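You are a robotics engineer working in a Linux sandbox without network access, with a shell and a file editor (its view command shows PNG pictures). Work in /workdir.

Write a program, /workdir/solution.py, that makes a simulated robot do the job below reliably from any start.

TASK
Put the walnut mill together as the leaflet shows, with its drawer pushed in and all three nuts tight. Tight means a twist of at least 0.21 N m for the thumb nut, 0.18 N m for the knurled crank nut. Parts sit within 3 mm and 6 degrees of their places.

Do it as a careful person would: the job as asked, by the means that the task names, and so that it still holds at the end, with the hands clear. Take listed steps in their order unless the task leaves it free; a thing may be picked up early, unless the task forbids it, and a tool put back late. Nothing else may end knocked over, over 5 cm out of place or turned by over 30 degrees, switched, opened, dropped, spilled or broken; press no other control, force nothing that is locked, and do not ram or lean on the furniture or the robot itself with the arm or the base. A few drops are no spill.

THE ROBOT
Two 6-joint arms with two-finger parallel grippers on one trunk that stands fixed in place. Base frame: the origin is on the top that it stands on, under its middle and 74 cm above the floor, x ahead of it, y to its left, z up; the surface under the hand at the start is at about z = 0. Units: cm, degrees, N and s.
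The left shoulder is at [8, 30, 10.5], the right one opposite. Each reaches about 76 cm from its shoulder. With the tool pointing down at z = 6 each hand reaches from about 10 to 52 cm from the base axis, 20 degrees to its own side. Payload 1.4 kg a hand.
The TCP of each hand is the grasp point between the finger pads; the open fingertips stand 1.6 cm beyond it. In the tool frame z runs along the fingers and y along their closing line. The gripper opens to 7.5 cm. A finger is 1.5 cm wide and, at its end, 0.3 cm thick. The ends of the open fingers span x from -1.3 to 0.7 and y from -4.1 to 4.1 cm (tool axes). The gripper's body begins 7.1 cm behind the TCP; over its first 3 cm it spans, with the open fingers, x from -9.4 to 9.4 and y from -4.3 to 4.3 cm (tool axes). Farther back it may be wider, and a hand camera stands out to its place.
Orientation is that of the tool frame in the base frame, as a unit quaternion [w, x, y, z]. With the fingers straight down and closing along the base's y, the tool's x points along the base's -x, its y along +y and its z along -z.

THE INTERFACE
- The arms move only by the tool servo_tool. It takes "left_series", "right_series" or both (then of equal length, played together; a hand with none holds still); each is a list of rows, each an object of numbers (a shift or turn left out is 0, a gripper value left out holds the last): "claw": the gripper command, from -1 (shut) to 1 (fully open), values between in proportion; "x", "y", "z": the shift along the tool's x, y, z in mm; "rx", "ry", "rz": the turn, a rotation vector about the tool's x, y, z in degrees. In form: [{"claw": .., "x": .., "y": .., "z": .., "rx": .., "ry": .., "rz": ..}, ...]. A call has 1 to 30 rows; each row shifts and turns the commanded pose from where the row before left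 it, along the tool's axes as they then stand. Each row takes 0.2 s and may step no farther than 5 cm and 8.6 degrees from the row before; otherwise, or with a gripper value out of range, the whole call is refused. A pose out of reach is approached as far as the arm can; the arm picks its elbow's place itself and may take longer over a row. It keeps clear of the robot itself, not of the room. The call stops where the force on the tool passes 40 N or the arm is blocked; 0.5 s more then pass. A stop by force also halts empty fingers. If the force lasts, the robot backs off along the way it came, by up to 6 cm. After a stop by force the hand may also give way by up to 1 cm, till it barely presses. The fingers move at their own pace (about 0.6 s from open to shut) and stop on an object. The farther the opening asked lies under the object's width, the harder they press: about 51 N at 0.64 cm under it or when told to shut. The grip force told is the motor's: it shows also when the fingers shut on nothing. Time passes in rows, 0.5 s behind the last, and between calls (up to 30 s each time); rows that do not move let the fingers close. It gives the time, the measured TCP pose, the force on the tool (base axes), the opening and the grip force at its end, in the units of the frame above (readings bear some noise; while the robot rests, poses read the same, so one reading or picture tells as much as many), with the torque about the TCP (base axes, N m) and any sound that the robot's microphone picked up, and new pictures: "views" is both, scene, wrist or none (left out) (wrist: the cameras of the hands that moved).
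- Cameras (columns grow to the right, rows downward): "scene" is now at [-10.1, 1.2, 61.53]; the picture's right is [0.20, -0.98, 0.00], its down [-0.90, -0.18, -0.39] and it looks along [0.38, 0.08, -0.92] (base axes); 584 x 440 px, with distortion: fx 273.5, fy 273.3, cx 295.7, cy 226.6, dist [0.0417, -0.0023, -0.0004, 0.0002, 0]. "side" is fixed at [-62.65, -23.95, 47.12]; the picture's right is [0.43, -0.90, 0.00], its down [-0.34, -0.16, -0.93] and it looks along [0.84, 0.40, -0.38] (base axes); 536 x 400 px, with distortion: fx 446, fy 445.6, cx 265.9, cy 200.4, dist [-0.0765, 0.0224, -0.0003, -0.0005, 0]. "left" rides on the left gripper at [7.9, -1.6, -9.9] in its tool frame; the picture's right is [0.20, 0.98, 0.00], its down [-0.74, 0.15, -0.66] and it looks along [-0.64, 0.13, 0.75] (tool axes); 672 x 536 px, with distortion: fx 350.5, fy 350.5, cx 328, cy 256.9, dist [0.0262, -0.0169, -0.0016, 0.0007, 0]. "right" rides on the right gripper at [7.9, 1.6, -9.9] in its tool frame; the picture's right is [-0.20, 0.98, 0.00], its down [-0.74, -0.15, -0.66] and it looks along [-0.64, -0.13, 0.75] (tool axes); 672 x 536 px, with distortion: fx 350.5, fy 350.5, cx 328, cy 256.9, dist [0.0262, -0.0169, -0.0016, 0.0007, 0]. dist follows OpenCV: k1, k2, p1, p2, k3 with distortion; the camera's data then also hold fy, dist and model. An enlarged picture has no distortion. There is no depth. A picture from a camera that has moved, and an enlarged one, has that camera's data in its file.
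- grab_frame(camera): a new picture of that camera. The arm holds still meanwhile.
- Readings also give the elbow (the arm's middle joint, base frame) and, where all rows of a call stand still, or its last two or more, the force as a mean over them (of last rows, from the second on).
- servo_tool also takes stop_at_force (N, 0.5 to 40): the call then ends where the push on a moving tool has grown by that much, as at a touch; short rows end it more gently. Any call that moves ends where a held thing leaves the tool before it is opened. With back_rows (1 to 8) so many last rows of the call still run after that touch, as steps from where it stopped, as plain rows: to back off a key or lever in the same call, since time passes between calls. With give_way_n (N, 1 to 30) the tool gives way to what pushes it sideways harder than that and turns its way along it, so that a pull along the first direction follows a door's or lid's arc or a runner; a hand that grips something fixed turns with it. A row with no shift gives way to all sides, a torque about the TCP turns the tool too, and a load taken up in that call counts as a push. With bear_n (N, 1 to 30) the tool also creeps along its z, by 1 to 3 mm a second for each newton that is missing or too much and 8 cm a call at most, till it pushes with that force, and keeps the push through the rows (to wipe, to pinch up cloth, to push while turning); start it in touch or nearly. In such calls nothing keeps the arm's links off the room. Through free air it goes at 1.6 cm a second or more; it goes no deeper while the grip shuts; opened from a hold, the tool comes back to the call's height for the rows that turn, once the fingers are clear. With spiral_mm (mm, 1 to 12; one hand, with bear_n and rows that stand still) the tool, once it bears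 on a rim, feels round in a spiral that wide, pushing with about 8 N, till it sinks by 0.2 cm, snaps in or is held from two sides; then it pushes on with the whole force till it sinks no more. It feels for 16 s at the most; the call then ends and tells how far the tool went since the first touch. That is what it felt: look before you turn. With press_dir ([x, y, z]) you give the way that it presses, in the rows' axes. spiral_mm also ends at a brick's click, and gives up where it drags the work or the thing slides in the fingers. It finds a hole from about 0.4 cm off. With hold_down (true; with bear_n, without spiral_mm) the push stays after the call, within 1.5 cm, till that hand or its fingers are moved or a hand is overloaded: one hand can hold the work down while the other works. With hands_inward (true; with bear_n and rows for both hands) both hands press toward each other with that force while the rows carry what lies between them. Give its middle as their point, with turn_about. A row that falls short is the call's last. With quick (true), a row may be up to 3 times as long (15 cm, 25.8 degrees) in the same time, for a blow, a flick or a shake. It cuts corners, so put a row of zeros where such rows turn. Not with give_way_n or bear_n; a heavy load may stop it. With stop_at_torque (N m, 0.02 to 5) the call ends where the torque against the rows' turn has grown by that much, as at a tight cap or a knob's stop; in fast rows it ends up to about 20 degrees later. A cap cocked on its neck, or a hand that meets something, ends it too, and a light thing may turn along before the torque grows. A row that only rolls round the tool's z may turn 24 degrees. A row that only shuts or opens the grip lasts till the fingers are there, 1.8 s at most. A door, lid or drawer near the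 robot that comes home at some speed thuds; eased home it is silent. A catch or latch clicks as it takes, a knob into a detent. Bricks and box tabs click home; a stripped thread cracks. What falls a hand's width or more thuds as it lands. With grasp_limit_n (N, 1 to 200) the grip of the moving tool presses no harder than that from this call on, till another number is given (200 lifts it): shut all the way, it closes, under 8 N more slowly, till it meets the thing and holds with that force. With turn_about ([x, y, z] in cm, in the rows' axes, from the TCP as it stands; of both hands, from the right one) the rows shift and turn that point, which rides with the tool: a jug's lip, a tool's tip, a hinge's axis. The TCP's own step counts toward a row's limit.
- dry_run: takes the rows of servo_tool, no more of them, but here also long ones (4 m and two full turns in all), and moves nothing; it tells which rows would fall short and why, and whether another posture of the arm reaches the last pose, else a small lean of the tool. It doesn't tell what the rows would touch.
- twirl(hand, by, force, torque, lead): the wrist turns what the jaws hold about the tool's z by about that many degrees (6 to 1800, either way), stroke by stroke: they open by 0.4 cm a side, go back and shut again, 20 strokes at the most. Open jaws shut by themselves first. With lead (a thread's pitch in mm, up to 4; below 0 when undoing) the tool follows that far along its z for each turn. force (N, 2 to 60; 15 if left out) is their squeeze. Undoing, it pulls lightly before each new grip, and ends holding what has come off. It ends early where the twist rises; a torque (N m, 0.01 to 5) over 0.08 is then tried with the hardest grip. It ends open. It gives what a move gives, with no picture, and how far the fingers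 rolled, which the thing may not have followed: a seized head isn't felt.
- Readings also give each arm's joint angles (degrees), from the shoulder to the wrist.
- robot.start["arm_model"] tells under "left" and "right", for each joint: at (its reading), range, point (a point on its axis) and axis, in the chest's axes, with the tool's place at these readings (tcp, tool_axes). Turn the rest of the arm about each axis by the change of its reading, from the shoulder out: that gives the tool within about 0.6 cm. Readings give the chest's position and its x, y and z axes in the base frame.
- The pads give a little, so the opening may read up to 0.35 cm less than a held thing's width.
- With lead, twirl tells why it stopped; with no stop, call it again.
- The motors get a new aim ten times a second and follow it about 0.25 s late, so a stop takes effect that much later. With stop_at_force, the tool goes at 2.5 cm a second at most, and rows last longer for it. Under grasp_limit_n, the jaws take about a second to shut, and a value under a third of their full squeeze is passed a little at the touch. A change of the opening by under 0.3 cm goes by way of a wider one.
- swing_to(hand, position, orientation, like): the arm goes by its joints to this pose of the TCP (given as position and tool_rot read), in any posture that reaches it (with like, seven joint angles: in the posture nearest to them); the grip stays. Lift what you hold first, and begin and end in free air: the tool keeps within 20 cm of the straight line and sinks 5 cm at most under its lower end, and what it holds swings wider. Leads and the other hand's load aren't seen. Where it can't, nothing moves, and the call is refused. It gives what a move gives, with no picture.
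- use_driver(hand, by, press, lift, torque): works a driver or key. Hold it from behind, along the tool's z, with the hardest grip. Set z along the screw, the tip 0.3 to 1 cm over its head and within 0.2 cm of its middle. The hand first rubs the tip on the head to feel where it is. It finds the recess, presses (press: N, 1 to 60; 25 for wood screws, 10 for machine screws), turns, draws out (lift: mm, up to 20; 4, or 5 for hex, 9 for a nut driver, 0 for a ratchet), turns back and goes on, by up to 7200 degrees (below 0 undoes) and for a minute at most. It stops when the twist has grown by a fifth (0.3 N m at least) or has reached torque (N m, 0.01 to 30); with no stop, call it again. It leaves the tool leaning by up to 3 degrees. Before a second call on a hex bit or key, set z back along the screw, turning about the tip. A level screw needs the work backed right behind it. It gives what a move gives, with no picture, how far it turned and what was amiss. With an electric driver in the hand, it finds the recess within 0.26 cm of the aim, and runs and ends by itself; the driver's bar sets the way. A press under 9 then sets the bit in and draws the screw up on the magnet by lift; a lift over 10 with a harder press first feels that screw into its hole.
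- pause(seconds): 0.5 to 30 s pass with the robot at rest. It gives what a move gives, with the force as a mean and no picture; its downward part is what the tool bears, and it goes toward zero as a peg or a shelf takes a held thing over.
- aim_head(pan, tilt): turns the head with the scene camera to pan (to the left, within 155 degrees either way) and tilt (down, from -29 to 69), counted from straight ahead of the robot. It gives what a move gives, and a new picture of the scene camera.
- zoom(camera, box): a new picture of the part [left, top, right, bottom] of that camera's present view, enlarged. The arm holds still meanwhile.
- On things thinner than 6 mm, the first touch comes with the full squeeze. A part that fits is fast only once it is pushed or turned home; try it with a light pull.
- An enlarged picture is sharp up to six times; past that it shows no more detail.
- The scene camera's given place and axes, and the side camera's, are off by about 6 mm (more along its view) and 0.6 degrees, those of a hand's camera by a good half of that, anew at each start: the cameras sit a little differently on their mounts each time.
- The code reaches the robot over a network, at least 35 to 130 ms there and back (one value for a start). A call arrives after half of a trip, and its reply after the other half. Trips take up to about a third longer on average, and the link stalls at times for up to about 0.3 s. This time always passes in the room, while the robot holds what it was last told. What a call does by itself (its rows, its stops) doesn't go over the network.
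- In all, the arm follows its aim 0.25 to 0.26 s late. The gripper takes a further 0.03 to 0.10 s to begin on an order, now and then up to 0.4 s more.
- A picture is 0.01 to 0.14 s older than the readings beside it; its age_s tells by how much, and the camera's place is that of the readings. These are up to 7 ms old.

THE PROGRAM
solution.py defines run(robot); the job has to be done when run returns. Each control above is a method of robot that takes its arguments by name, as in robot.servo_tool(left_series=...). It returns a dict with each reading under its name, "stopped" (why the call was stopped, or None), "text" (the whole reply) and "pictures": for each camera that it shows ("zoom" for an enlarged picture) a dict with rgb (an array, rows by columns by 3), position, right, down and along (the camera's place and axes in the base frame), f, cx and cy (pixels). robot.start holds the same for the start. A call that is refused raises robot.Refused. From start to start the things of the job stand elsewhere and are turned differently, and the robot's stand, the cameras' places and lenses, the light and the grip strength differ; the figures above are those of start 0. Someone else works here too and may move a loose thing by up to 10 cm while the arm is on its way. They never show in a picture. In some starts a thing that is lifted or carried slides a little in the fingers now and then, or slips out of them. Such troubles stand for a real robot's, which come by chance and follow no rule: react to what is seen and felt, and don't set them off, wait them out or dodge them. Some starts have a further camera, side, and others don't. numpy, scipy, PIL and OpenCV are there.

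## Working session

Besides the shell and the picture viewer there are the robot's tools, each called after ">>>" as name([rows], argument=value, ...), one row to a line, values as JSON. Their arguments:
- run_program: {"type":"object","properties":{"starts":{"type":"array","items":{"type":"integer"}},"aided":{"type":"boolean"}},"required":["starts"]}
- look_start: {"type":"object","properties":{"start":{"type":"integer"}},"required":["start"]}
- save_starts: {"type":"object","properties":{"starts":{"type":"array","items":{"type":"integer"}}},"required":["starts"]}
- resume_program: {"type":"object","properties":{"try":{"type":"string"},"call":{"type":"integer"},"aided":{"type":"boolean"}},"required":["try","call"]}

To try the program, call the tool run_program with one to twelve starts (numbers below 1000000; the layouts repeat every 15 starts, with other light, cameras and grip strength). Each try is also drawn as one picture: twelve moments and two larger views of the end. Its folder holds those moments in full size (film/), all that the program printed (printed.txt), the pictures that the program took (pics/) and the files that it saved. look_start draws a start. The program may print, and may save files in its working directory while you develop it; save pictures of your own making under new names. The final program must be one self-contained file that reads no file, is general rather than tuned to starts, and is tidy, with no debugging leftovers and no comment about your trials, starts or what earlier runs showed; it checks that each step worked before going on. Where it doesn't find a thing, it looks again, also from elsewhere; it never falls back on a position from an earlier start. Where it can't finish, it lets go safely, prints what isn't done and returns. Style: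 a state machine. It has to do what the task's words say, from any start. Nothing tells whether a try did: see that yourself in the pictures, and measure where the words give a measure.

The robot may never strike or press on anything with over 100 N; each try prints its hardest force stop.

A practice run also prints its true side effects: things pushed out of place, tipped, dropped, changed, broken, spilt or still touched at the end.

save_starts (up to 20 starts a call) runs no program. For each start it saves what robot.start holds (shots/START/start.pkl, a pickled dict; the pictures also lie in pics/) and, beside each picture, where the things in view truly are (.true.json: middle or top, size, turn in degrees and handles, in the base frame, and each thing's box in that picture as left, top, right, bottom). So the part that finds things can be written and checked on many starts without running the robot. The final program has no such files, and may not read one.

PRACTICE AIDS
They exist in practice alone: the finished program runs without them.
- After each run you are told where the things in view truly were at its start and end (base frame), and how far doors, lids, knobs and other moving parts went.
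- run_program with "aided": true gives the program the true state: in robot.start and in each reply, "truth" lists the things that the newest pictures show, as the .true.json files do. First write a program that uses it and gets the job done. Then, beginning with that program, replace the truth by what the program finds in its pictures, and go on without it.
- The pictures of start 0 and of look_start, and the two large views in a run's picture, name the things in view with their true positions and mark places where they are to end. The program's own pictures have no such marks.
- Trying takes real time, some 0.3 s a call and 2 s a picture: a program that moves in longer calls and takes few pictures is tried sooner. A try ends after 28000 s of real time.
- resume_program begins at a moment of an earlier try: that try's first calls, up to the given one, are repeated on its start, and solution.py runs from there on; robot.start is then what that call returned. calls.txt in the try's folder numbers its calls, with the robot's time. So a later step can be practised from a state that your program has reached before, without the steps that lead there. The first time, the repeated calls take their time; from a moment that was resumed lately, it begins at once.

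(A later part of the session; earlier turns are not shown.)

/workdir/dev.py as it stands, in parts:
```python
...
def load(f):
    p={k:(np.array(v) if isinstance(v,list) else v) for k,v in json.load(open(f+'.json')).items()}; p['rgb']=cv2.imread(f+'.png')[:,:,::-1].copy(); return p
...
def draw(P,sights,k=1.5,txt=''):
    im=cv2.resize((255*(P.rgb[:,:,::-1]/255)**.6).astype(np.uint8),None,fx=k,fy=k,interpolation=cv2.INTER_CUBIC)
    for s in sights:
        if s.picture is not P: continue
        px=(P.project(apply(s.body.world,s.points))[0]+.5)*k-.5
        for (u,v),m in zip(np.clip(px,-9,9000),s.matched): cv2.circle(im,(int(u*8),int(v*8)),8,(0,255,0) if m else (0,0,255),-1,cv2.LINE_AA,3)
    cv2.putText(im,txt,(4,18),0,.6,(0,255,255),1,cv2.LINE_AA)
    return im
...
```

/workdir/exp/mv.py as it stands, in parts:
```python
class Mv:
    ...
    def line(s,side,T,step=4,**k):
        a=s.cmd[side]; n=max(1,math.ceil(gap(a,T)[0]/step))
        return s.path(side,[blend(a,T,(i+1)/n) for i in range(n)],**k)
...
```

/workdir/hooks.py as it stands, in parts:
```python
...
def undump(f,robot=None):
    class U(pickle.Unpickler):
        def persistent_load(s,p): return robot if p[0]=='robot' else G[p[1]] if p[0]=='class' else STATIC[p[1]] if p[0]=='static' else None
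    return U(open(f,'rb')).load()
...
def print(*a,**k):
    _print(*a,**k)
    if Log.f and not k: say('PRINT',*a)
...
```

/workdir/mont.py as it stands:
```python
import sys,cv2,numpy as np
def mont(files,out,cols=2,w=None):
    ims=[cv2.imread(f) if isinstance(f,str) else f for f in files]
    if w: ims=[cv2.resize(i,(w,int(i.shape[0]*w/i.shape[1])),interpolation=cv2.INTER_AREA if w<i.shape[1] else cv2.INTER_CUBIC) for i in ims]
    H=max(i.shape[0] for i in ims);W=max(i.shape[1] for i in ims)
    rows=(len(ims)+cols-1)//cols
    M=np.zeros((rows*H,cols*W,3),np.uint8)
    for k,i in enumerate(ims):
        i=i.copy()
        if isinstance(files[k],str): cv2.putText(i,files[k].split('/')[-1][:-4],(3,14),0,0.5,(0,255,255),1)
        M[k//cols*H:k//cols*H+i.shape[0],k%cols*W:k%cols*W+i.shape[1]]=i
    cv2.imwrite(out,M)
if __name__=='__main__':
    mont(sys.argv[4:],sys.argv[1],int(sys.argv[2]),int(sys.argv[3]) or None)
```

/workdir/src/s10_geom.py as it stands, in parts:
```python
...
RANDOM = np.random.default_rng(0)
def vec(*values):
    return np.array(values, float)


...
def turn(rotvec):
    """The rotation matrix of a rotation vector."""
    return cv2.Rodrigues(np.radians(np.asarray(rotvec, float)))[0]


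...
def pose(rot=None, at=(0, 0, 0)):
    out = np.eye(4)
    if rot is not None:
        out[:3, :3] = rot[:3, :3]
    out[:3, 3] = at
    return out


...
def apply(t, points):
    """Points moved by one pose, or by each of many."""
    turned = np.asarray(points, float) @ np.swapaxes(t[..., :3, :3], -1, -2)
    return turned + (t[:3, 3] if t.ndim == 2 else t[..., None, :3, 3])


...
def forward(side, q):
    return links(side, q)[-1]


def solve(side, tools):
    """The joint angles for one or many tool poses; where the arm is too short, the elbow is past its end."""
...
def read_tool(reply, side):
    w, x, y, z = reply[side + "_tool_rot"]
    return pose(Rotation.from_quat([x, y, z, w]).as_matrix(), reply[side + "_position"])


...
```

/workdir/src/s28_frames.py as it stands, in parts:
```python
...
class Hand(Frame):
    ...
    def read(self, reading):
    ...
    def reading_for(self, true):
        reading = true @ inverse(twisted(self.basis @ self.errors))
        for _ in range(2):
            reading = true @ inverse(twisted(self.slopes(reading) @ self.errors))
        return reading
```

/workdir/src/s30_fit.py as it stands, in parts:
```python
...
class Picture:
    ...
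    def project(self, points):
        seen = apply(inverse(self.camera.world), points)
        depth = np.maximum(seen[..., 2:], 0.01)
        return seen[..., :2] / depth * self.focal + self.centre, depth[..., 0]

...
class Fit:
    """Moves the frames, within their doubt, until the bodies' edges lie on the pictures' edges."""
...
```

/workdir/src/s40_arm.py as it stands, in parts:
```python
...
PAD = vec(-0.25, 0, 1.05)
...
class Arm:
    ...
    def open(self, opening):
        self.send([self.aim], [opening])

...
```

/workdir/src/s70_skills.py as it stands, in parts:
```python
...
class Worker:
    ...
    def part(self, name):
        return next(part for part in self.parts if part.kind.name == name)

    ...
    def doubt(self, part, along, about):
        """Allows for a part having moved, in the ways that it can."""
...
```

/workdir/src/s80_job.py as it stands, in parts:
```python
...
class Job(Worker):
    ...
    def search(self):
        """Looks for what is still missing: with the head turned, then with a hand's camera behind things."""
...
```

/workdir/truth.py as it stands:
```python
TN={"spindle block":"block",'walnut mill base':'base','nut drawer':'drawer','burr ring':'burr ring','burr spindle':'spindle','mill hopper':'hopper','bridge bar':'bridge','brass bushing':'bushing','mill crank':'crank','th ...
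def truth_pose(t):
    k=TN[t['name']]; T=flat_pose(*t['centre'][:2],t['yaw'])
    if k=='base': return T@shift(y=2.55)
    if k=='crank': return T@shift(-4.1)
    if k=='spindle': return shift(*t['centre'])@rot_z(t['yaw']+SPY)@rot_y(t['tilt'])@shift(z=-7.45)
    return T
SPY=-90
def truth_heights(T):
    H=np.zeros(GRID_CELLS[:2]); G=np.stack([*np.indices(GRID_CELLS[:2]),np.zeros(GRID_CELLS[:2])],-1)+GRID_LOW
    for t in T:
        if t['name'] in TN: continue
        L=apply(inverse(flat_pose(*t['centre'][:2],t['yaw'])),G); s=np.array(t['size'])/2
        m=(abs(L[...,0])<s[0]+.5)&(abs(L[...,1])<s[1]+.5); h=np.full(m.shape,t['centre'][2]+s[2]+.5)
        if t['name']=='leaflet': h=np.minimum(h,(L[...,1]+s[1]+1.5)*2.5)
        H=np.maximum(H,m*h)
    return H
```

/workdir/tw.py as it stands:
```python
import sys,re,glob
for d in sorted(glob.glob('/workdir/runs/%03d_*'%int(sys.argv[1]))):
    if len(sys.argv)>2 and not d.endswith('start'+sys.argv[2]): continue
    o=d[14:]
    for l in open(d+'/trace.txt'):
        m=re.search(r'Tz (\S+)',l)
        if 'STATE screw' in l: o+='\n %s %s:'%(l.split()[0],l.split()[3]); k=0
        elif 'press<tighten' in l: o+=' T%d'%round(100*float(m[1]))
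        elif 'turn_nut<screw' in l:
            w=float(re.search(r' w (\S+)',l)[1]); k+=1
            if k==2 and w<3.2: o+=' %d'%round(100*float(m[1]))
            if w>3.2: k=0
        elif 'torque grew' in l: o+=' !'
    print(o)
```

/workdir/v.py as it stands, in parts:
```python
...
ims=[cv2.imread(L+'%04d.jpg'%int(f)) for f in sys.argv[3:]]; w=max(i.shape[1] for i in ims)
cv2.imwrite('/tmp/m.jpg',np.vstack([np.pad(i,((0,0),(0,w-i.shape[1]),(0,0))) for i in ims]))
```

```bash
cd /workdir && cat > /tmp/c.py <<'E'
exec(open('dev.py').read())
from scipy.optimize import least_squares
D=pickle.load(open('/tmp/D.pkl','rb'))
S=[]
last={}
for d in D:
    k=(d['st'],d['side']); p=last.get(k); last[k]=d
    if p is None or p['stop'] or d['stop']: continue
    if d['who'][0] in('move<reach','move<settle','move<pass_gate','move<set_down') and p['who'][0].startswith('move') and abs(d['path'][-1]-d['q']).max()<1.3 and abs(p['path'][-1]-p['q']).max()<1.3: S.append((p,d))
print(len(S))
def pred(p,d,x):
    q=p['q'].copy(); w,b=x[:6],x[6:12]
    for t in d['path'][1:]: q=np.clip(q,t-b-w,t-b+w)
    return q
def rep(name,E,S):
    E=np.array(E)
    for w in('move<reach','move<settle','move<pass_gate'):
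        m=[d['who'][0]==w for p,d in S]; print(' ',name,w,sum(m),np.sqrt((E[m]**2).mean(0)),end='')
    print()
pad=lambda T:apply(T,PAD)
rep('A',[pad(d['rd'])-(pad(d['told'])+pad(p['rd'])-pad(p['told'])) for p,d in S],S)
rep('0',[pad(d['rd'])-pad(d['told']) for p,d in S],S)
x0=np.r_[.1,.5,.3,.5,.4,.3,np.zeros(6)]
r=least_squares(lambda x:np.ravel([pred(p,d,x)-d['q'] for p,d in S]),x0,loss='soft_l1',f_scale=.1); print(r.x,np.sqrt((r.fun.reshape(-1,6)**2).mean(0)))
rep('B',[pad(d['rd'])-pad(forward(d['side'],pred(p,d,r.x))) for p,d in S],S)
for k in last:
    T=[(p,d) for p,d in S if (d['st'],d['side'])==k]
    if len(T)<25: continue
    r2=least_squares(lambda x:np.ravel([pred(p,d,x)-d['q'] for p,d in T]),r.x,loss='soft_l1',f_scale=.1); print(k,len(T),r2.x,np.sqrt((r2.fun.reshape(-1,6)**2).mean(0)))
    rep('B',[pad(d['rd'])-pad(forward(d['side'],pred(p,d,r2.x))) for p,d in T],T)
ims=[]
for j in range(6):
    xs=np.clip([d['path'][-1][j]-p['q'][j] for p,d in S],-3,3); ys=[d['path'][-1][j]-d['q'][j] for p,d in S]
    im=np.full((300,450,3),255,np.uint8)
    for t in range(-3,4): cv2.line(im,(225+70*t,0),(225+70*t,300),(220,)*3); cv2.line(im,(0,150+60*t),(450,150+60*t),(220,)*3)
    for x,y,(p,d) in zip(xs,ys,S): cv2.circle(im,(int(225+70*x),int(150-120*y)),2,{30:(0,0,200),31:(0,160,0),33:(200,0,0),37:(0,0,0)}[d['st']],-1)
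    ims.append(im)
cv2.imwrite('/tmp/m.jpg',np.vstack([np.hstack(ims[:3]),np.hstack(ims[3:])]))
E
python3 /tmp/c.py
```

```text
433
  A move<reach 120 [0.08 0.1  0.16]  A move<settle 230 [0.06 0.07 0.12]  A move<pass_gate 69 [0.09 0.08 0.2 ]
  0 move<reach 120 [0.15 0.17 0.27]  0 move<settle 230 [0.22 0.19 0.39]  0 move<pass_gate 69 [0.19 0.2  0.46]
[ 0.25  0.44  0.44  0.27  0.41  0.36  0.04 -0.09 -0.21 -0.17  0.13  0.06] [0.24 0.27 0.41 0.36 0.24 0.26]
  B move<reach 120 [0.13 0.15 0.16]  B move<settle 230 [0.14 0.12 0.18]  B move<pass_gate 69 [0.18 0.16 0.29]
(30, 'left') 37 [ 0.13  0.32  0.39  0.32  0.43  0.36  0.13 -0.16 -0.23 -0.17  0.15  0.14] [0.12 0.26 0.24 0.4  0.16 0.25]
  B move<reach 12 [0.13 0.11 0.2 ]  B move<settle 19 [0.14 0.11 0.17]  B move<pass_gate 6 [0.18 0.18 0.32]
(30, 'right') 74 [ 0.12  0.46  0.25  0.25  0.23  0.23 -0.13 -0.3   0.21 -0.16 -0.04 -0.17] [0.16 0.2  0.22 0.28 0.25 0.23]
  B move<reach 22 [0.09 0.1  0.11]  B move<settle 38 [0.07 0.07 0.12]  B move<pass_gate 10 [0.07 0.17 0.15]
(31, 'left') 62 [ 0.37  0.42  0.27  0.28  0.49  0.43  0.27 -0.16 -0.01 -0.3   0.26  0.24] [0.26 0.23 0.34 0.34 0.25 0.25]
  B move<reach 20 [0.08 0.13 0.09]  B move<settle 28 [0.09 0.09 0.15]  B move<pass_gate 12 [0.13 0.11 0.19]
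(31, 'right') 54 [ 0.27  0.46  0.42  0.21  0.42  0.36  0.02 -0.24  0.03 -0.39  0.05  0.13] [0.18 0.23 0.36 0.36 0.22 0.2 ]
  B move<reach 12 [0.16 0.08 0.15]  B move<settle 35 [0.16 0.13 0.21]  B move<pass_gate 5 [0.2  0.23 0.44]
(33, 'left') 89 [ 0.22  0.47  0.28  0.36  0.36  0.21  0.16  0.13 -0.48  0.05  0.26  0.09] [0.14 0.21 0.3  0.36 0.2  0.15]
  B move<reach 20 [0.15 0.1  0.13]  B move<settle 48 [0.12 0.08 0.16]  B move<pass_gate 17 [0.17 0.11 0.21]
(37, 'left') 86 [ 0.24  0.43  0.47  0.18  0.44  0.33 -0.2  -0.11 -0.29 -0.11  0.03 -0.12] [0.21 0.27 0.53 0.37 0.21 0.33]
  B move<reach 23 [0.11 0.22 0.22]  B move<settle 48 [0.15 0.14 0.19]  B move<pass_gate 15 [0.18 0.2  0.34]
```

View /tmp/m.jpg

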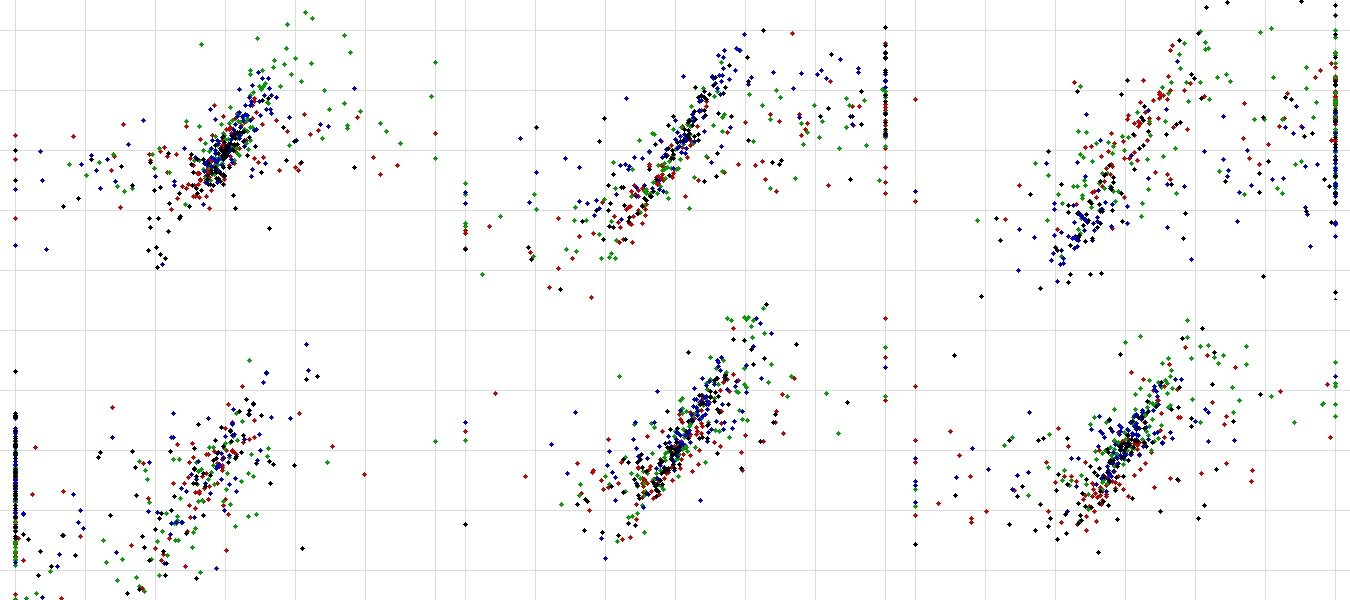

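```bash
cd /workdir && cat > /tmp/d.py <<'E'
exec(open('dev.py').read())
ims=[]
for n,k in ((898,1),(898,0),(904,1),(930,2),(953,1),(956,1)):
    s,pics,needed,a,kw=undump(f'runs/023_start37/look/{n:04d}.pkl')
    P=pics[k]; nut=s.part('crank nut'); s.doubt(nut,.1,2); F=Fit([(P,nut)],s.occluders).search()
    px,d=P.project(nut.middle); r=int(1.9*P.focal/d); z=225/r
    im=draw(P,F.sights if n in(904,956) else [],z); c=(px*z).astype(int); im=np.pad(im,((300,300),(300,300),(0,0)))[c[1]+75:c[1]+525,c[0]+75:c[0]+525]; ims.append(im)
cv2.imwrite('/tmp/m.jpg',np.vstack([np.hstack(ims[:3]),np.hstack(ims[3:])]))
E
python3 /tmp/d.py; grep -h -A12 '"crank nut\|knurled' shots/7/pics/*scene*.true.json | tr -d ' \n' | cut -c1-400; python3 -c "
import json
for t in json.load(open('/workdir/keep/truths.json'))[7]:
    if 'nut' in t['name']: print(t)"
```

```text
{"time_s":0.0,"things":[{"name":"walnutmillbase","centre":[41.8,8.0,9.4],"size":[15.0,18.0,18.8],"yaw":150.0,"tilt":0,"foot_top_z":[0.0,18.8],"box":[264,143,333,219]},{"name":"nutdrawer","centre":[43.7,35.6,2.3],"size":[10.4,13.3,4.5],"yaw":-153.0,"tilt":0,"foot_top_z":[0.0,4.5],"box":[201,160,243,195]},{"name":"burrring","centre":[26.3,25.6,1.0],"size":[5.2,6.6,2.0],"yaw":71.0,"tilt":0,"foot_top_
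{'name': 'walnut mill base', 'centre': [41.8, 8.0, 9.4], 'size': [15.0, 18.0, 18.8], 'yaw': 150.0, 'tilt': 0, 'foot_top_z': [0.0, 18.8]}
{'name': 'nut drawer', 'centre': [43.7, 35.6, 2.3], 'size': [10.4, 13.3, 4.5], 'yaw': -153.0, 'tilt': 0, 'foot_top_z': [0.0, 4.5]}
{'name': 'thumb nut', 'centre': [16.3, 5.8, 0.7], 'size': [3.0, 3.0, 1.4], 'yaw': 120.0, 'tilt': 0, 'foot_top_z': [0.0, 1.4]}
{'name': 'thumb nut', 'centre': [6.6, -14.4, 0.7], 'size': [3.0, 3.0, 1.4], 'yaw': 100.0, 'tilt': 0, 'foot_top_z': [0.0, 1.4]}
{'name': 'knurled crank nut', 'centre': [17.2, 22.9, 0.7], 'size': [2.6, 2.6, 1.4], 'yaw': -54.0, 'tilt': 0, 'foot_top_z': [0.0, 1.4]}
{'name': 'bag of walnuts', 'centre': [20.5, -38.9, 9.5], 'size': [13.5, 5.2, 19.0], 'yaw': -147.0, 'tilt': 0, 'foot_top_z': [0.0, 19.0]}
```

View /tmp/m.jpg

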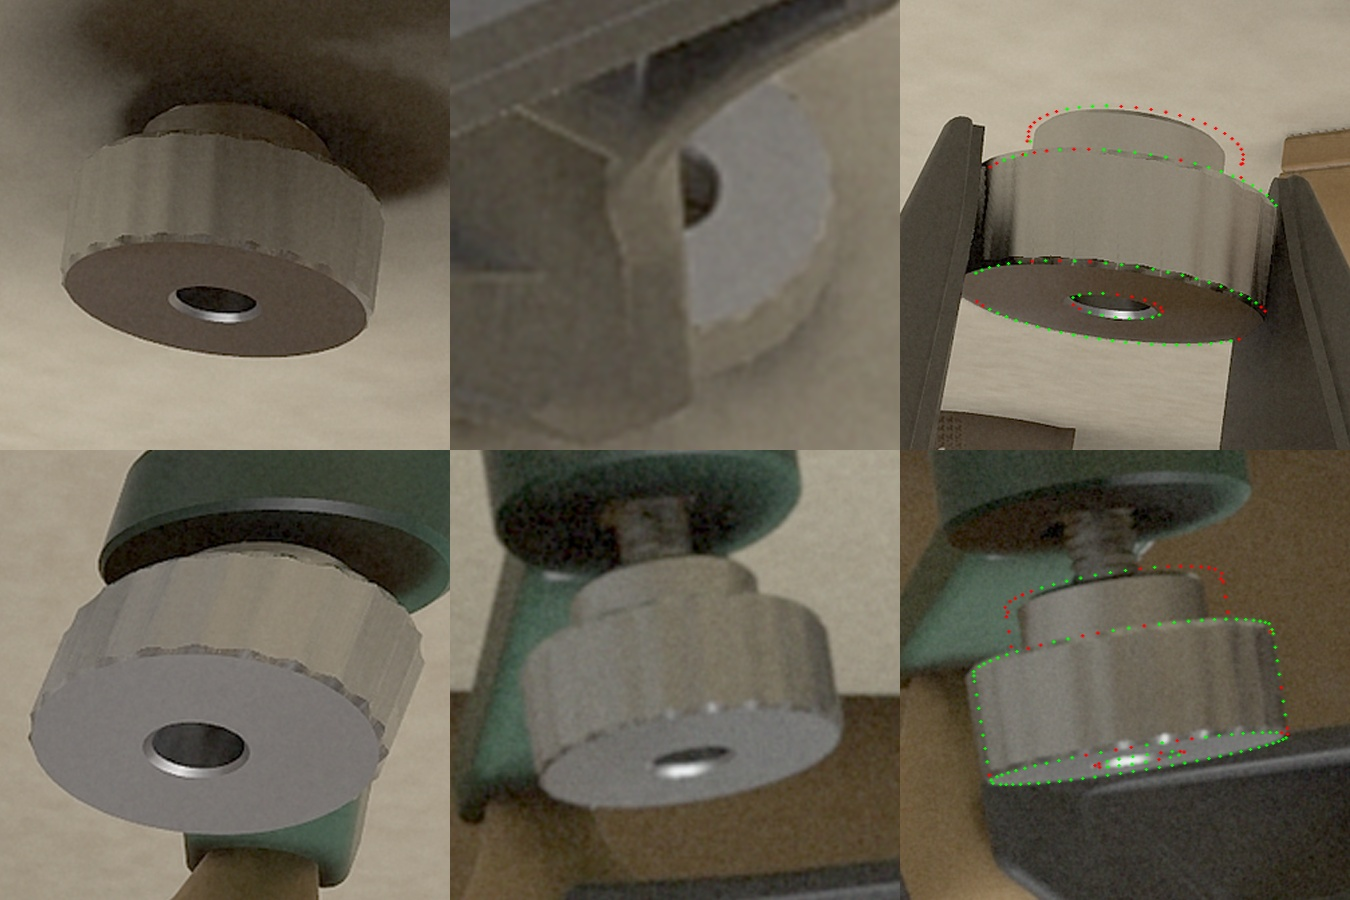

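```bash
cd /workdir && cat src/s60_find.py; python3 tw.py 22
```

```text
# ----------------------------------------------------------------------------
# Finding the parts, and whatever else stands on the table.
# ----------------------------------------------------------------------------

# Brightness, redness and blueness against the table's, as logarithms: their middles and their half ranges.
COLOURS = {
    "bare table": ((0, 0, 0), (0.13, 0.035, 0.05)), "table": ((-0.15, 0.01, -0.01), (0.8, 0.07, 0.085)),
    "green": ((-0.7, -0.32, -0.02), (0.9, 0.24, 0.16)), "mahogany": ((-0.9, 0.32, -0.12), (1.0, 0.2, 0.25)),
    "pine": ((-0.35, 0.2, -0.26), (0.9, 0.12, 0.2)), "brass": ((-0.6, 0.22, -0.7), (1.1, 0.2, 0.42)),
    "steel": ((-0.25, -0.035, 0.125), (1.0, 0.07, 0.1)), "black": ((-1.3, -0.04, 0.14), (0.8, 0.09, 0.18)),
    "cream": ((-0.25, 0.01, -0.04), (0.8, 0.07, 0.1)), "paper": ((0.1, -0.02, 0.1), (0.7, 0.07, 0.09))}
FULL_CIRCLE = np.array([heading(angle) for angle in range(0, 360, 30)])
FOUND = 0.7

Sighting = namedtuple("Sighting", "merit pose middle fit")


def hull_of(points):
    """The ground cells within the convex hull of some points."""
    inside = np.zeros(GRID_CELLS[:2], np.uint8)
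    cv2.fillConvexPoly(inside, cv2.convexHull(np.round(points - GRID_LOW)[:, 1::-1].astype(np.int32)), 1)
    return inside > 0


def ground_near(points, radius):
    """The ground cells under balls round some points."""
    return (cdist(GROUND[..., :2].reshape(-1, 2), np.array(points)[:, :2]) < radius).any(1).reshape(GRID_CELLS[:2])


def table_top(votes):
    """The convex stretch of ground cells that were mostly seen as table (positive) and not as something else (negative)."""
    pieces = ndimage.label(ndimage.binary_opening(votes > 0, iterations=2))[0]
    sizes = np.bincount(pieces.ravel(), minlength=2)[1:]
    top = pieces == 1 + sizes.argmax()
    top = hull_of(np.vstack([GROUND[top], *ROOT.values()]))
    for piece in 1 + np.flatnonzero(sizes > 60):
        wider = hull_of(GROUND[top | (pieces == piece)])
        added = np.sign(votes[wider & ~top])
        if added.sum() > 0.4 * abs(added).sum():
            top = wider
    return top


class Scan:
    """A picture sorted by colour against the table, whose own colour is taken from some points on it."""

    def __init__(self, picture, table_points, known):
        self.picture, self.known = picture, []
        self.covered = picture.masked[::2, ::2].copy()
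        for body in known:
            self.cover(body)
        tints = np.log(cv2.pyrDown(picture.rgb.astype(np.float32)) + 8) @ np.float32([[0, 1, 0], [1, -1, -1], [0, 0, 1]])
        shown = table_points[self.sees(table_points)]
        table = usual = np.median(self.at(tints, shown) if len(shown) > 20 else tints.reshape(-1, 3), 0)
        coarse = cv2.resize(tints, (146, 110), interpolation=cv2.INTER_AREA)
        for _ in range(3):
            weight = np.exp(-0.5 * (((coarse - table) / (0.4, 0.025, 0.03)) ** 2).sum(2, keepdims=True))
            sums = cv2.GaussianBlur(np.dstack([weight * coarse, weight]), (0, 0), 6)
            table = (sums[..., :3] + 0.02 * usual) / (sums[..., 3:] + 0.02)
        self.tints = tints - cv2.resize(table.astype(np.float32), tints.shape[1::-1])

    def cover(self, body):
        """Leaves a known body out of the search."""
        self.known.append(body)
        for lump in body.shape.lumps:
            pixels, depth = self.picture.project(apply(body.world, lump))
            if depth.min() > 1:
                outline = cv2.convexHull(np.clip(pixels / 2, -9000, 9000).astype(np.int32))
                cv2.fillConvexPoly(self.covered, outline, 1)
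                cv2.polylines(self.covered, [outline], True, 1, 4)

    def under(self, image, pixels):
        column, row = np.moveaxis(np.clip(pixels, 0, self.picture.size - 2) / 2 + 0.5, -1, 0)
        return image[row.astype(int), column.astype(int)]

    def at(self, image, points):
        return self.under(image, self.picture.project(points)[0])

    def sees(self, points):
        return self.picture.shows(self.picture.project(points)[0]) & (self.at(self.covered, points) == 0)

    def coloured(self, *names):
        return np.any([(((self.tints - np.float32(middle)) / np.float32(span)) ** 2).sum(2) < 1
                       for middle, span in map(COLOURS.get, names)], 0) & (self.covered == 0)

    def clutter(self, most):
        """How high an unknown thing that stands on each ground cell may be."""
        table, seen = self.coloured("table"), self.sees(GROUND)
        feet = ndimage.binary_opening(seen & ~self.at(table, GROUND), np.ones((3, 3)))
        feet = ndimage.binary_dilation(feet, iterations=3, mask=~seen)
        columns = GROUND[feet][:, None] + np.outer(np.arange(1, most), UP)
        heights = np.zeros(feet.shape)
        heights[feet] = 1 + np.cumprod(ndimage.uniform_filter1d(1.0 * self.at(table, columns), 7) < 0.9, 1).sum(1)
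        return heights


class Search:
    """Looks for one part in a scan: first by its colours, then by its edges."""

    def __init__(self, scan, part):
        self.scan, self.part, self.shape = scan, part, part.shape
        self.step = float(np.clip((self.shape.high - self.shape.low).min() / 8, 0.5, 2))
        free = (scan.covered == 0) & ~scan.coloured("bare table")
        alike, table = scan.coloured(*part.kind.colours), scan.coloured("table")
        own, strange = free & alike, free & ~table & (self.shape.radius < 12)
        alike |= free & table & ("steel" in part.kind.colours)  # Steel mirrors the table.
        self.table = ndimage.binary_erosion(table & ~alike & (self.shape.radius > 8), iterations=2)
        self.inside = cv2.GaussianBlur(np.float32(np.maximum(own, 0.5 * alike) + 0.35 * scan.covered), (0, 0), 1)
        self.not_outside = cv2.GaussianBlur(np.float32(np.maximum(own, 0.8 * strange) + 0.2 * scan.covered), (0, 0), 1)

    def fill(self, poses):
        """How well the part, in each of many poses, covers a patch of its colours, and all of it."""
        ways, picture = FULL_CIRCLE[:, :2], self.scan.picture
        pixels, depth = picture.project(apply(poses, self.shape.hull))
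        margin = (0.5 + 0.04 * self.shape.radius) * picture.focal / depth[:, :1, None]
        rim = np.take_along_axis(pixels, (pixels @ ways.T).argmax(1)[..., None], 1) + margin * ways
        sides = np.roll(rim, 1, 1) - rim
        around = np.mean([self.scan.under(self.not_outside, rim + share * sides) for share in (0.2, 0.5, 0.8)], 0)
        inside = self.scan.at(self.inside, apply(poses, self.shape.core[:40])).mean(1)
        return inside - np.average(around, 1, np.linalg.norm(sides, axis=2))

    def guesses(self, rest, top, count):
        """The likeliest poses on the table top in which the part lies in one way."""
        poses = self.part.kind.lying(rest, 10)
        cells = np.mgrid[:GRID_CELLS[0] - 1:self.step, :GRID_CELLS[1] - 1:self.step, :1].reshape(3, -1)
        spots = cells.T[top[tuple(cells[:2].round().astype(int))]] + GRID_LOW
        near = apply(poses[0], self.shape.middle) + FULL_CIRCLE[::2] * np.hypot(*apply(poses[0], self.shape.core).T[:2]).min()
        spots = spots[self.scan.at(self.inside, spots[:, None] + near).max(1) > 0.55]
        merit = np.array([self.fill(moved(np.tile(p, (len(spots), 1, 1)), spots)) for p in poses])
        for _ in range(count):
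            if merit.max(initial=0) > 0.05:
                k, spot = np.unravel_index(merit.argmax(), merit.shape)
                yield moved(poses[k], spots[spot])
                similar = abs(wrap(np.arange(len(poses)) - k, len(poses))) < 5
                merit[np.ix_(similar, np.linalg.norm(spots - spots[spot], axis=1) < 1 + 0.4 * self.shape.radius)] = 0

    def rate(self, guess, *more_pictures):
        part = self.part.put(self.part.parent, guess).loosen_flat(0.1 + 0.7 * self.step, 6)
        part.loosen(0.03, 0.2, shift(*part.middle))
        if tilt_of(guess) > 10:
            part.loosen(0.15, 2.0, shift(*part.middle))
        fit = Fit([(picture, part) for picture in (self.scan.picture, *more_pictures)], self.scan.known).search(900)
        core = apply(part.world, self.shape.core[:60])
        buried = np.min([body.distance(core) for body in self.scan.known], 0) < -0.3
        merit = (fit.support() + 0.4 * self.fill(part.world[None])[0] - 0.12 * (not part.lies_as_usual)
                 - buried.mean() - 0.5 * max(0.5 - self.scan.sees(core).mean(), 0)
                 - 1.5 * self.scan.at(self.table, apply(part.world, self.shape.skin)).mean())
        return Sighting(merit, part.world, part.middle, fit.undo())

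    def find(self, top):
        """Fits the part to the likeliest places on the table top, and makes sure in an enlarged picture."""
        rests, reach = self.part.kind.rests, self.shape.radius
        sightings = [self.rate(guess) for rest in rests for guess in self.guesses(rest, top, 10 if rest is rests[0] else 3)]
        sightings = sorted((s for s in sightings if s.merit > FOUND - 0.15), key=lambda s: -s.merit)[:8]
        while sightings:
            middle = sightings[0].middle
            close_up = self.scan.picture.camera.close_up(middle, reach + 2)
            here = [s.pose for s in sightings if norm(s.middle - middle) < reach]
            sightings = [s for s in sightings if norm(s.middle - middle) >= reach]
            best = max((self.rate(guess, close_up) for guess in (*here, here[0] @ rot_z(180))), key=lambda s: s.merit)
            if best.merit > FOUND:
                best.fit.accept()
                self.scan.cover(self.part)
                return True
        return False
022_start30
 664 thumb: 10 14 10 15 0 12 18 11 13 16 13 12 15 11 11 13 14 12 12 5 12 ! -6 T22 T30 T36 T41 T52 T42 T52
 790 thumb: 15 12 9 16 12 7 14 14 5 10 -2 9 13 14 30 ! 1 T11 T27 T14 T31 T17 T19 T15 ! -7 T27 T23 T25 T17 T26 T19 T19 T18 ! -13 T17 T28 T36 T25 T21 T29 T42 T22 T25 T24 T27 T24 T29 T48 T24 T30 T24 T29 T27 T26 T33 T37 T24 T29 T47 T31 T36 T42 T37 ! -9 T35 T21 T29 T35 T54 T42 T40 T39 T48 T58
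022_start31
 460 thumb: 11 15 15 11 6 13 11 12 13 13 7 16 16 14 12 8 12 5 10 16 12 6 8 18 ! -17 T21 T29 T29 T30 T35 T35 T40 T66 T49
 597 thumb: 10 7 10 15 14 14 7 13 13 13 13 13 8 16 13 10 3 21 15 ! -12 T14 T23 T10 T4 T11 T14 T23 ! -11 T20 T14 T9 T18 T17 T39 T19 T41 T14 T22 T25 ! -3 T22 T28 T12 T32 T30 T50 T98
022_start33
 483 thumb: 12 7 12 10 11 11 10 12 8 15 8 8 8 12 12 10 13 13 ! -6 T20 T30 T30 T40 T47 T61
 601 thumb: 11 6 11 4 12 11 14 12 15 13 16 15 12 15 6 16 ! -8 T6 T24 T9 T23 T13 T15 T19 ! -7 T17 T23 T20 T23 T24 T16 T14 ! -5 T-2 T17 T17 T29 T14 T25 T13 ! -17 T13 T11 T25 T15 T20 T23 T17 T17 ! -3 T16 T32 T14 T31 T17 T30 T12 ! -4 T21 T15 T14 T9 T16 T14 T16 19 ! -2 T7 T16 T5 T7 T21 T17 T-3 ! -12 T17 T23 T18 T22 T26 T21 T24 T34 T27 T21 T33 T19 T19 T21 ! -13 T8 T16 T17 T15 T18 T33 T35 T16 T18 T22 ! -7 T19 T23 T29 T38 T24 T28 T23 T40 T35 T29 T47 T35 T29 T32 T36 T31 T38 T39 T45 T38 T35 T32 ! -12 T21 T39 T24 T31 T31 T36 T60 T36 T38 T40 T34 T61 T64
022_start37
 438 thumb: 13 12 6 13 13 14 13 13 10 10 12 9 8 5 10 12 13 13 ! -1 T23 T12 T31 T39 T55 T52
 564 thumb: 14 0 16 10 14 12 16 15 14 15 14 11 9 10 8 10 14 13 13 11 8 8 18 ! -14 T9 T11 T8 T12 T11 T13 T21 14 24 9 12 ! -13 T29 T31 T29 T23 T22 T35 T7 T17 ! -13 T33 T31 T27 T22 T24 T22 T29 T36 T29 T23 T17 T24 T38 T28 T23 T25 ! -10 T22 T40 T27 T26 T23 T28 T34 T31 T18 T47 T41 T28 T41 T27 T14 T51 ! -11 T18 T22 T30 T31 T32 T34 T40 T30 T38 T36 T36 T41 T59 T43 T42 T38 ! -15 T39 T39 T64 T69
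```

```bash
cd /workdir && cat > /tmp/b2.py <<'E'
exec(open('dev.py').read())
L=pickle.load(open(f'runs/023_start37/log.pkl','rb'))
s,_=undump(f'runs/023_start37/ck/0930_screw.pkl')
told={k:a.told for k,a in s.arms.items()}
for n,name,k,r in L:
    if name!='servo_tool' or n<=930: continue
    side='left' if 'left_series' in k else 'right'
    for row in k[side+'_series']:
        told[side]=told[side]@pose(turn(vec(row['rx'],row['ry'],row['rz'])),vec(row['x'],row['y'],row['z'])/10)
    rd=read_tool(r,side)
    if side=='right': print(n,apply(told[side],PAD)-apply(rd,PAD),(solve(side,told[side])-solve(side,rd)).round(1),solve(side,rd).round(1),r['right_joint angles'],r['right_ft_force'])
E
python3 /tmp/b2.py | sed -E 's/ +/ /g'
```

```text
931 [-0.02 0.04 -0.15] [ 0.5 -0.7 1.1 -0.9 1. 1.1] [ -0.1 -14.2 96.1 64.7 5.6 5.9] [-0.1, -14.3, 0.0, 96.2, 64.6, 95.6, 5.9] [1.3, 0.1, 1.6]
950 [ 0.3 0.37 -0.09] [ 0.3 0.8 -0.9 -0.4 0.5 0.4] [ 31.6 25.3 50.9 67.9 -38. -32. ] [31.6, 25.5, 0.0, 50.6, 68.2, 52.0, -32.0] [1.5, 0.4, 2.3]
954 [ 0.38 0.17 -0.07] [ 0.1 0.6 -0.7 -0.3 0.6 0.4] [ 34. 26. 58.9 58.3 -36.6 -30.9] [33.9, 25.9, 0.0, 59.0, 58.2, 53.3, -31.0] [1.0, -0.2, 0.8]
957 [ 0.51 0.1 -0.13] [-0.1 0.9 -1.1 0. 0.7 0.5] [ 34.8 25.6 63.3 53.7 -36.1 -30.1] [34.8, 25.7, 0.0, 63.2, 53.8, 53.8, -30.2] [0.0, 0.3, 0.4]
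958 [ 0.51 0.12 -0.1 ] [-0. 0.7 -0.8 -0.3 0.8 0.4] [ 34.7 26. 62.7 54.3 -36.1 -30. ] [34.7, 26.0, 0.0, 62.6, 54.4, 53.9, -30.0] [-8.3, -6.0, -6.3]
959 [ 0.24 -0.37 -1.22] [-0.2 2.6 -2.7 2.8 1.2 0.2] [ 32.7 39.7 36.5 76.3 -47. -48.4] [32.6, 39.8, 0.0, 36.3, 76.5, 42.8, -48.5] [1.0, -0.4, 1.9]
962 [ 0.4 -0.08 -0.17] [-0.1 1.5 -2.5 1.2 0.8 0.6] [ 32.7 38.9 38.1 74.5 -47.2 -48.3] [32.7, 38.8, 0.0, 38.3, 74.3, 42.7, -48.3] [-1.8, -1.5, -1.8]
963 [ 0.42 0.14 -0.1 ] [-0. 2.1 -3.8 1.1 0.3 0.5] [ 29.3 43.6 19.8 86.9 -48.4 -52.6] [29.3, 43.0, 0.0, 21.0, 86.2, 41.6, -52.5] [4.5, 2.5, 3.2]
964 [ 0.4 0.08 -0.38] [-0.1 2.3 -3.6 1.4 0.2 0.2] [ 29.3 43.4 19.6 86.6 -48.4 -52.4] [29.3, 43.0, 0.0, 20.5, 86.2, 41.6, -52.5] [2.0, 2.6, 2.6]
966 [0.65 0.2 1.32] [ 0.6 -0.2 -1.9 -0.4 0.6 1.1] [ -1.4 -14.3 100.1 62.9 5. 5.1] [-1.4, -14.2, 0.0, 100.0, 63.0, 95.0, 5.0] [-1.7, 0.2, -4.3]
967 [0.5 0.24 0.97] [ 0.7 -0.3 -1.2 -0.5 0.6 1.2] [ -1.5 -14.2 99.4 63.1 4.9 5. ] [-1.5, -14.2, 0.0, 99.4, 63.0, 94.9, 5.0] [-3.3, -0.3, -4.3]
```

```bash
cd /workdir && cat > /tmp/b3.py <<'E'
exec(open('dev.py').read())
for st in (30,31,33,37):
    s,_=undump(sorted(glob.glob(f'runs/022_start{st}/ck/*'))[-1])
    for a in s.arms.values():
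        sg=-1 if a.side=='left' else 1
        for e in (45,60,100):
            Q=vec(sg*35,20,e,55,0,0)+RANDOM.uniform(-1,1,(30,6))*(15,15,3,25,50,70)
            d=np.array([solve(a.side,a.hand.reading_for(forward(a.side,q)))-q for q in Q])
            print(st,a.side,e,d.mean(0).round(1),d.std(0).round(1))
E
python3 /tmp/b3.py | sed -E 's/ +/ /g'
```

```text
30 left 45 [ 2.3 14. -23.1 12.5 1.5 -1.4] [0.8 3.5 7.7 4.5 0.8 0.7]
30 left 60 [ 2.2 9.6 -14.3 8.1 1.2 -1.1] [0.8 1.4 3.3 2.4 0.7 0.8]
30 left 100 [ 2.5 6.9 -9.6 6.7 0.1 0. ] [0.7 0.6 1.4 2.1 0.5 1. ]
30 right 45 [-1.7 2.3 -3.3 -0.9 -1.7 2.1] [0.6 1.1 2.1 1.3 0.7 0.7]
30 right 60 [-1.5 2.4 -4. 0.1 -1.3 1.5] [0.5 0.9 1.7 1.6 0.6 0.8]
30 right 100 [-1.6 2.3 -3.4 0. -0.2 0.6] [0.4 0.6 0.8 1.3 0.6 0.5]
31 left 45 [-1.1 0.3 -0.6 -1. 0.5 1.7] [0.2 0.6 1.2 0.9 0.4 0.5]
31 left 60 [-1. 0. -0.3 -1. 0.9 1.4] [0.2 0.5 1. 0.8 0.3 0.4]
31 left 100 [-1.3 -0.3 0.4 -1.2 1.6 1. ] [0.2 0.3 0.6 0.7 0.5 0.4]
31 right 45 [-1.1 -2.9 4.8 -2.7 -1.1 -0.1] [0.1 0.3 0.5 0.5 0.2 0.4]
31 right 60 [-1. -2.3 3.5 -2. -1.2 -0.2] [0.1 0.2 0.3 0.4 0.3 0.3]
31 right 100 [-0.7 -1.7 2.4 -1.1 -1. -0.5] [0.1 0.1 0.1 0.3 0.4 0.4]
33 left 45 [-1.4 -0.4 0.3 -2. -1. -0.8] [0.1 0.6 1. 1.1 0.3 0.3]
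33 left 60 [-1.6 -0.6 0.5 -2.2 -0.8 -0.9] [0.2 0.6 1. 1.2 0.4 0.3]
33 left 100 [-2. -0.3 0.3 -1.5 0. -1.3] [0.2 0.4 0.6 1.2 0.5 0.3]
33 right 45 [ 0.9 -4.9 5.8 -4.7 0.8 0.1] [0.3 0.8 1.6 0.9 0.3 0.4]
33 right 60 [ 0.9 -4.7 5.6 -4.8 0.6 0.4] [0.5 0.6 1.4 0.8 0.4 0.4]
33 right 100 [ 0.9 -4. 4.8 -4.3 -0.1 0.9] [0.5 0.3 0.7 0.9 0.4 0.6]
37 left 45 [ 0.8 -1. 1.5 -2.1 0.8 0.9] [0.3 0.4 0.6 0.6 0.4 0.6]
37 left 60 [ 0.5 -0.9 1.2 -1.8 0.6 1.1] [0.3 0.4 0.4 0.4 0.4 0.5]
37 left 100 [ 0.2 -0.8 0.9 -1.5 0. 1.5] [0.2 0.3 0.4 0.6 0.4 0.4]
37 right 45 [ -1.2 8.4 -12.5 9.5 0.7 2.4] [0.8 3.1 6.8 3.9 0.7 0.6]
37 right 60 [ -0.7 7.3 -10.8 9.3 1.1 2.5] [0.6 0.9 2.3 1.6 0.7 0.4]
37 right 100 [-0.9 5.8 -7. 7.2 1.5 1.8] [0.8 0.4 1.1 1.5 0.6 0.9]
```

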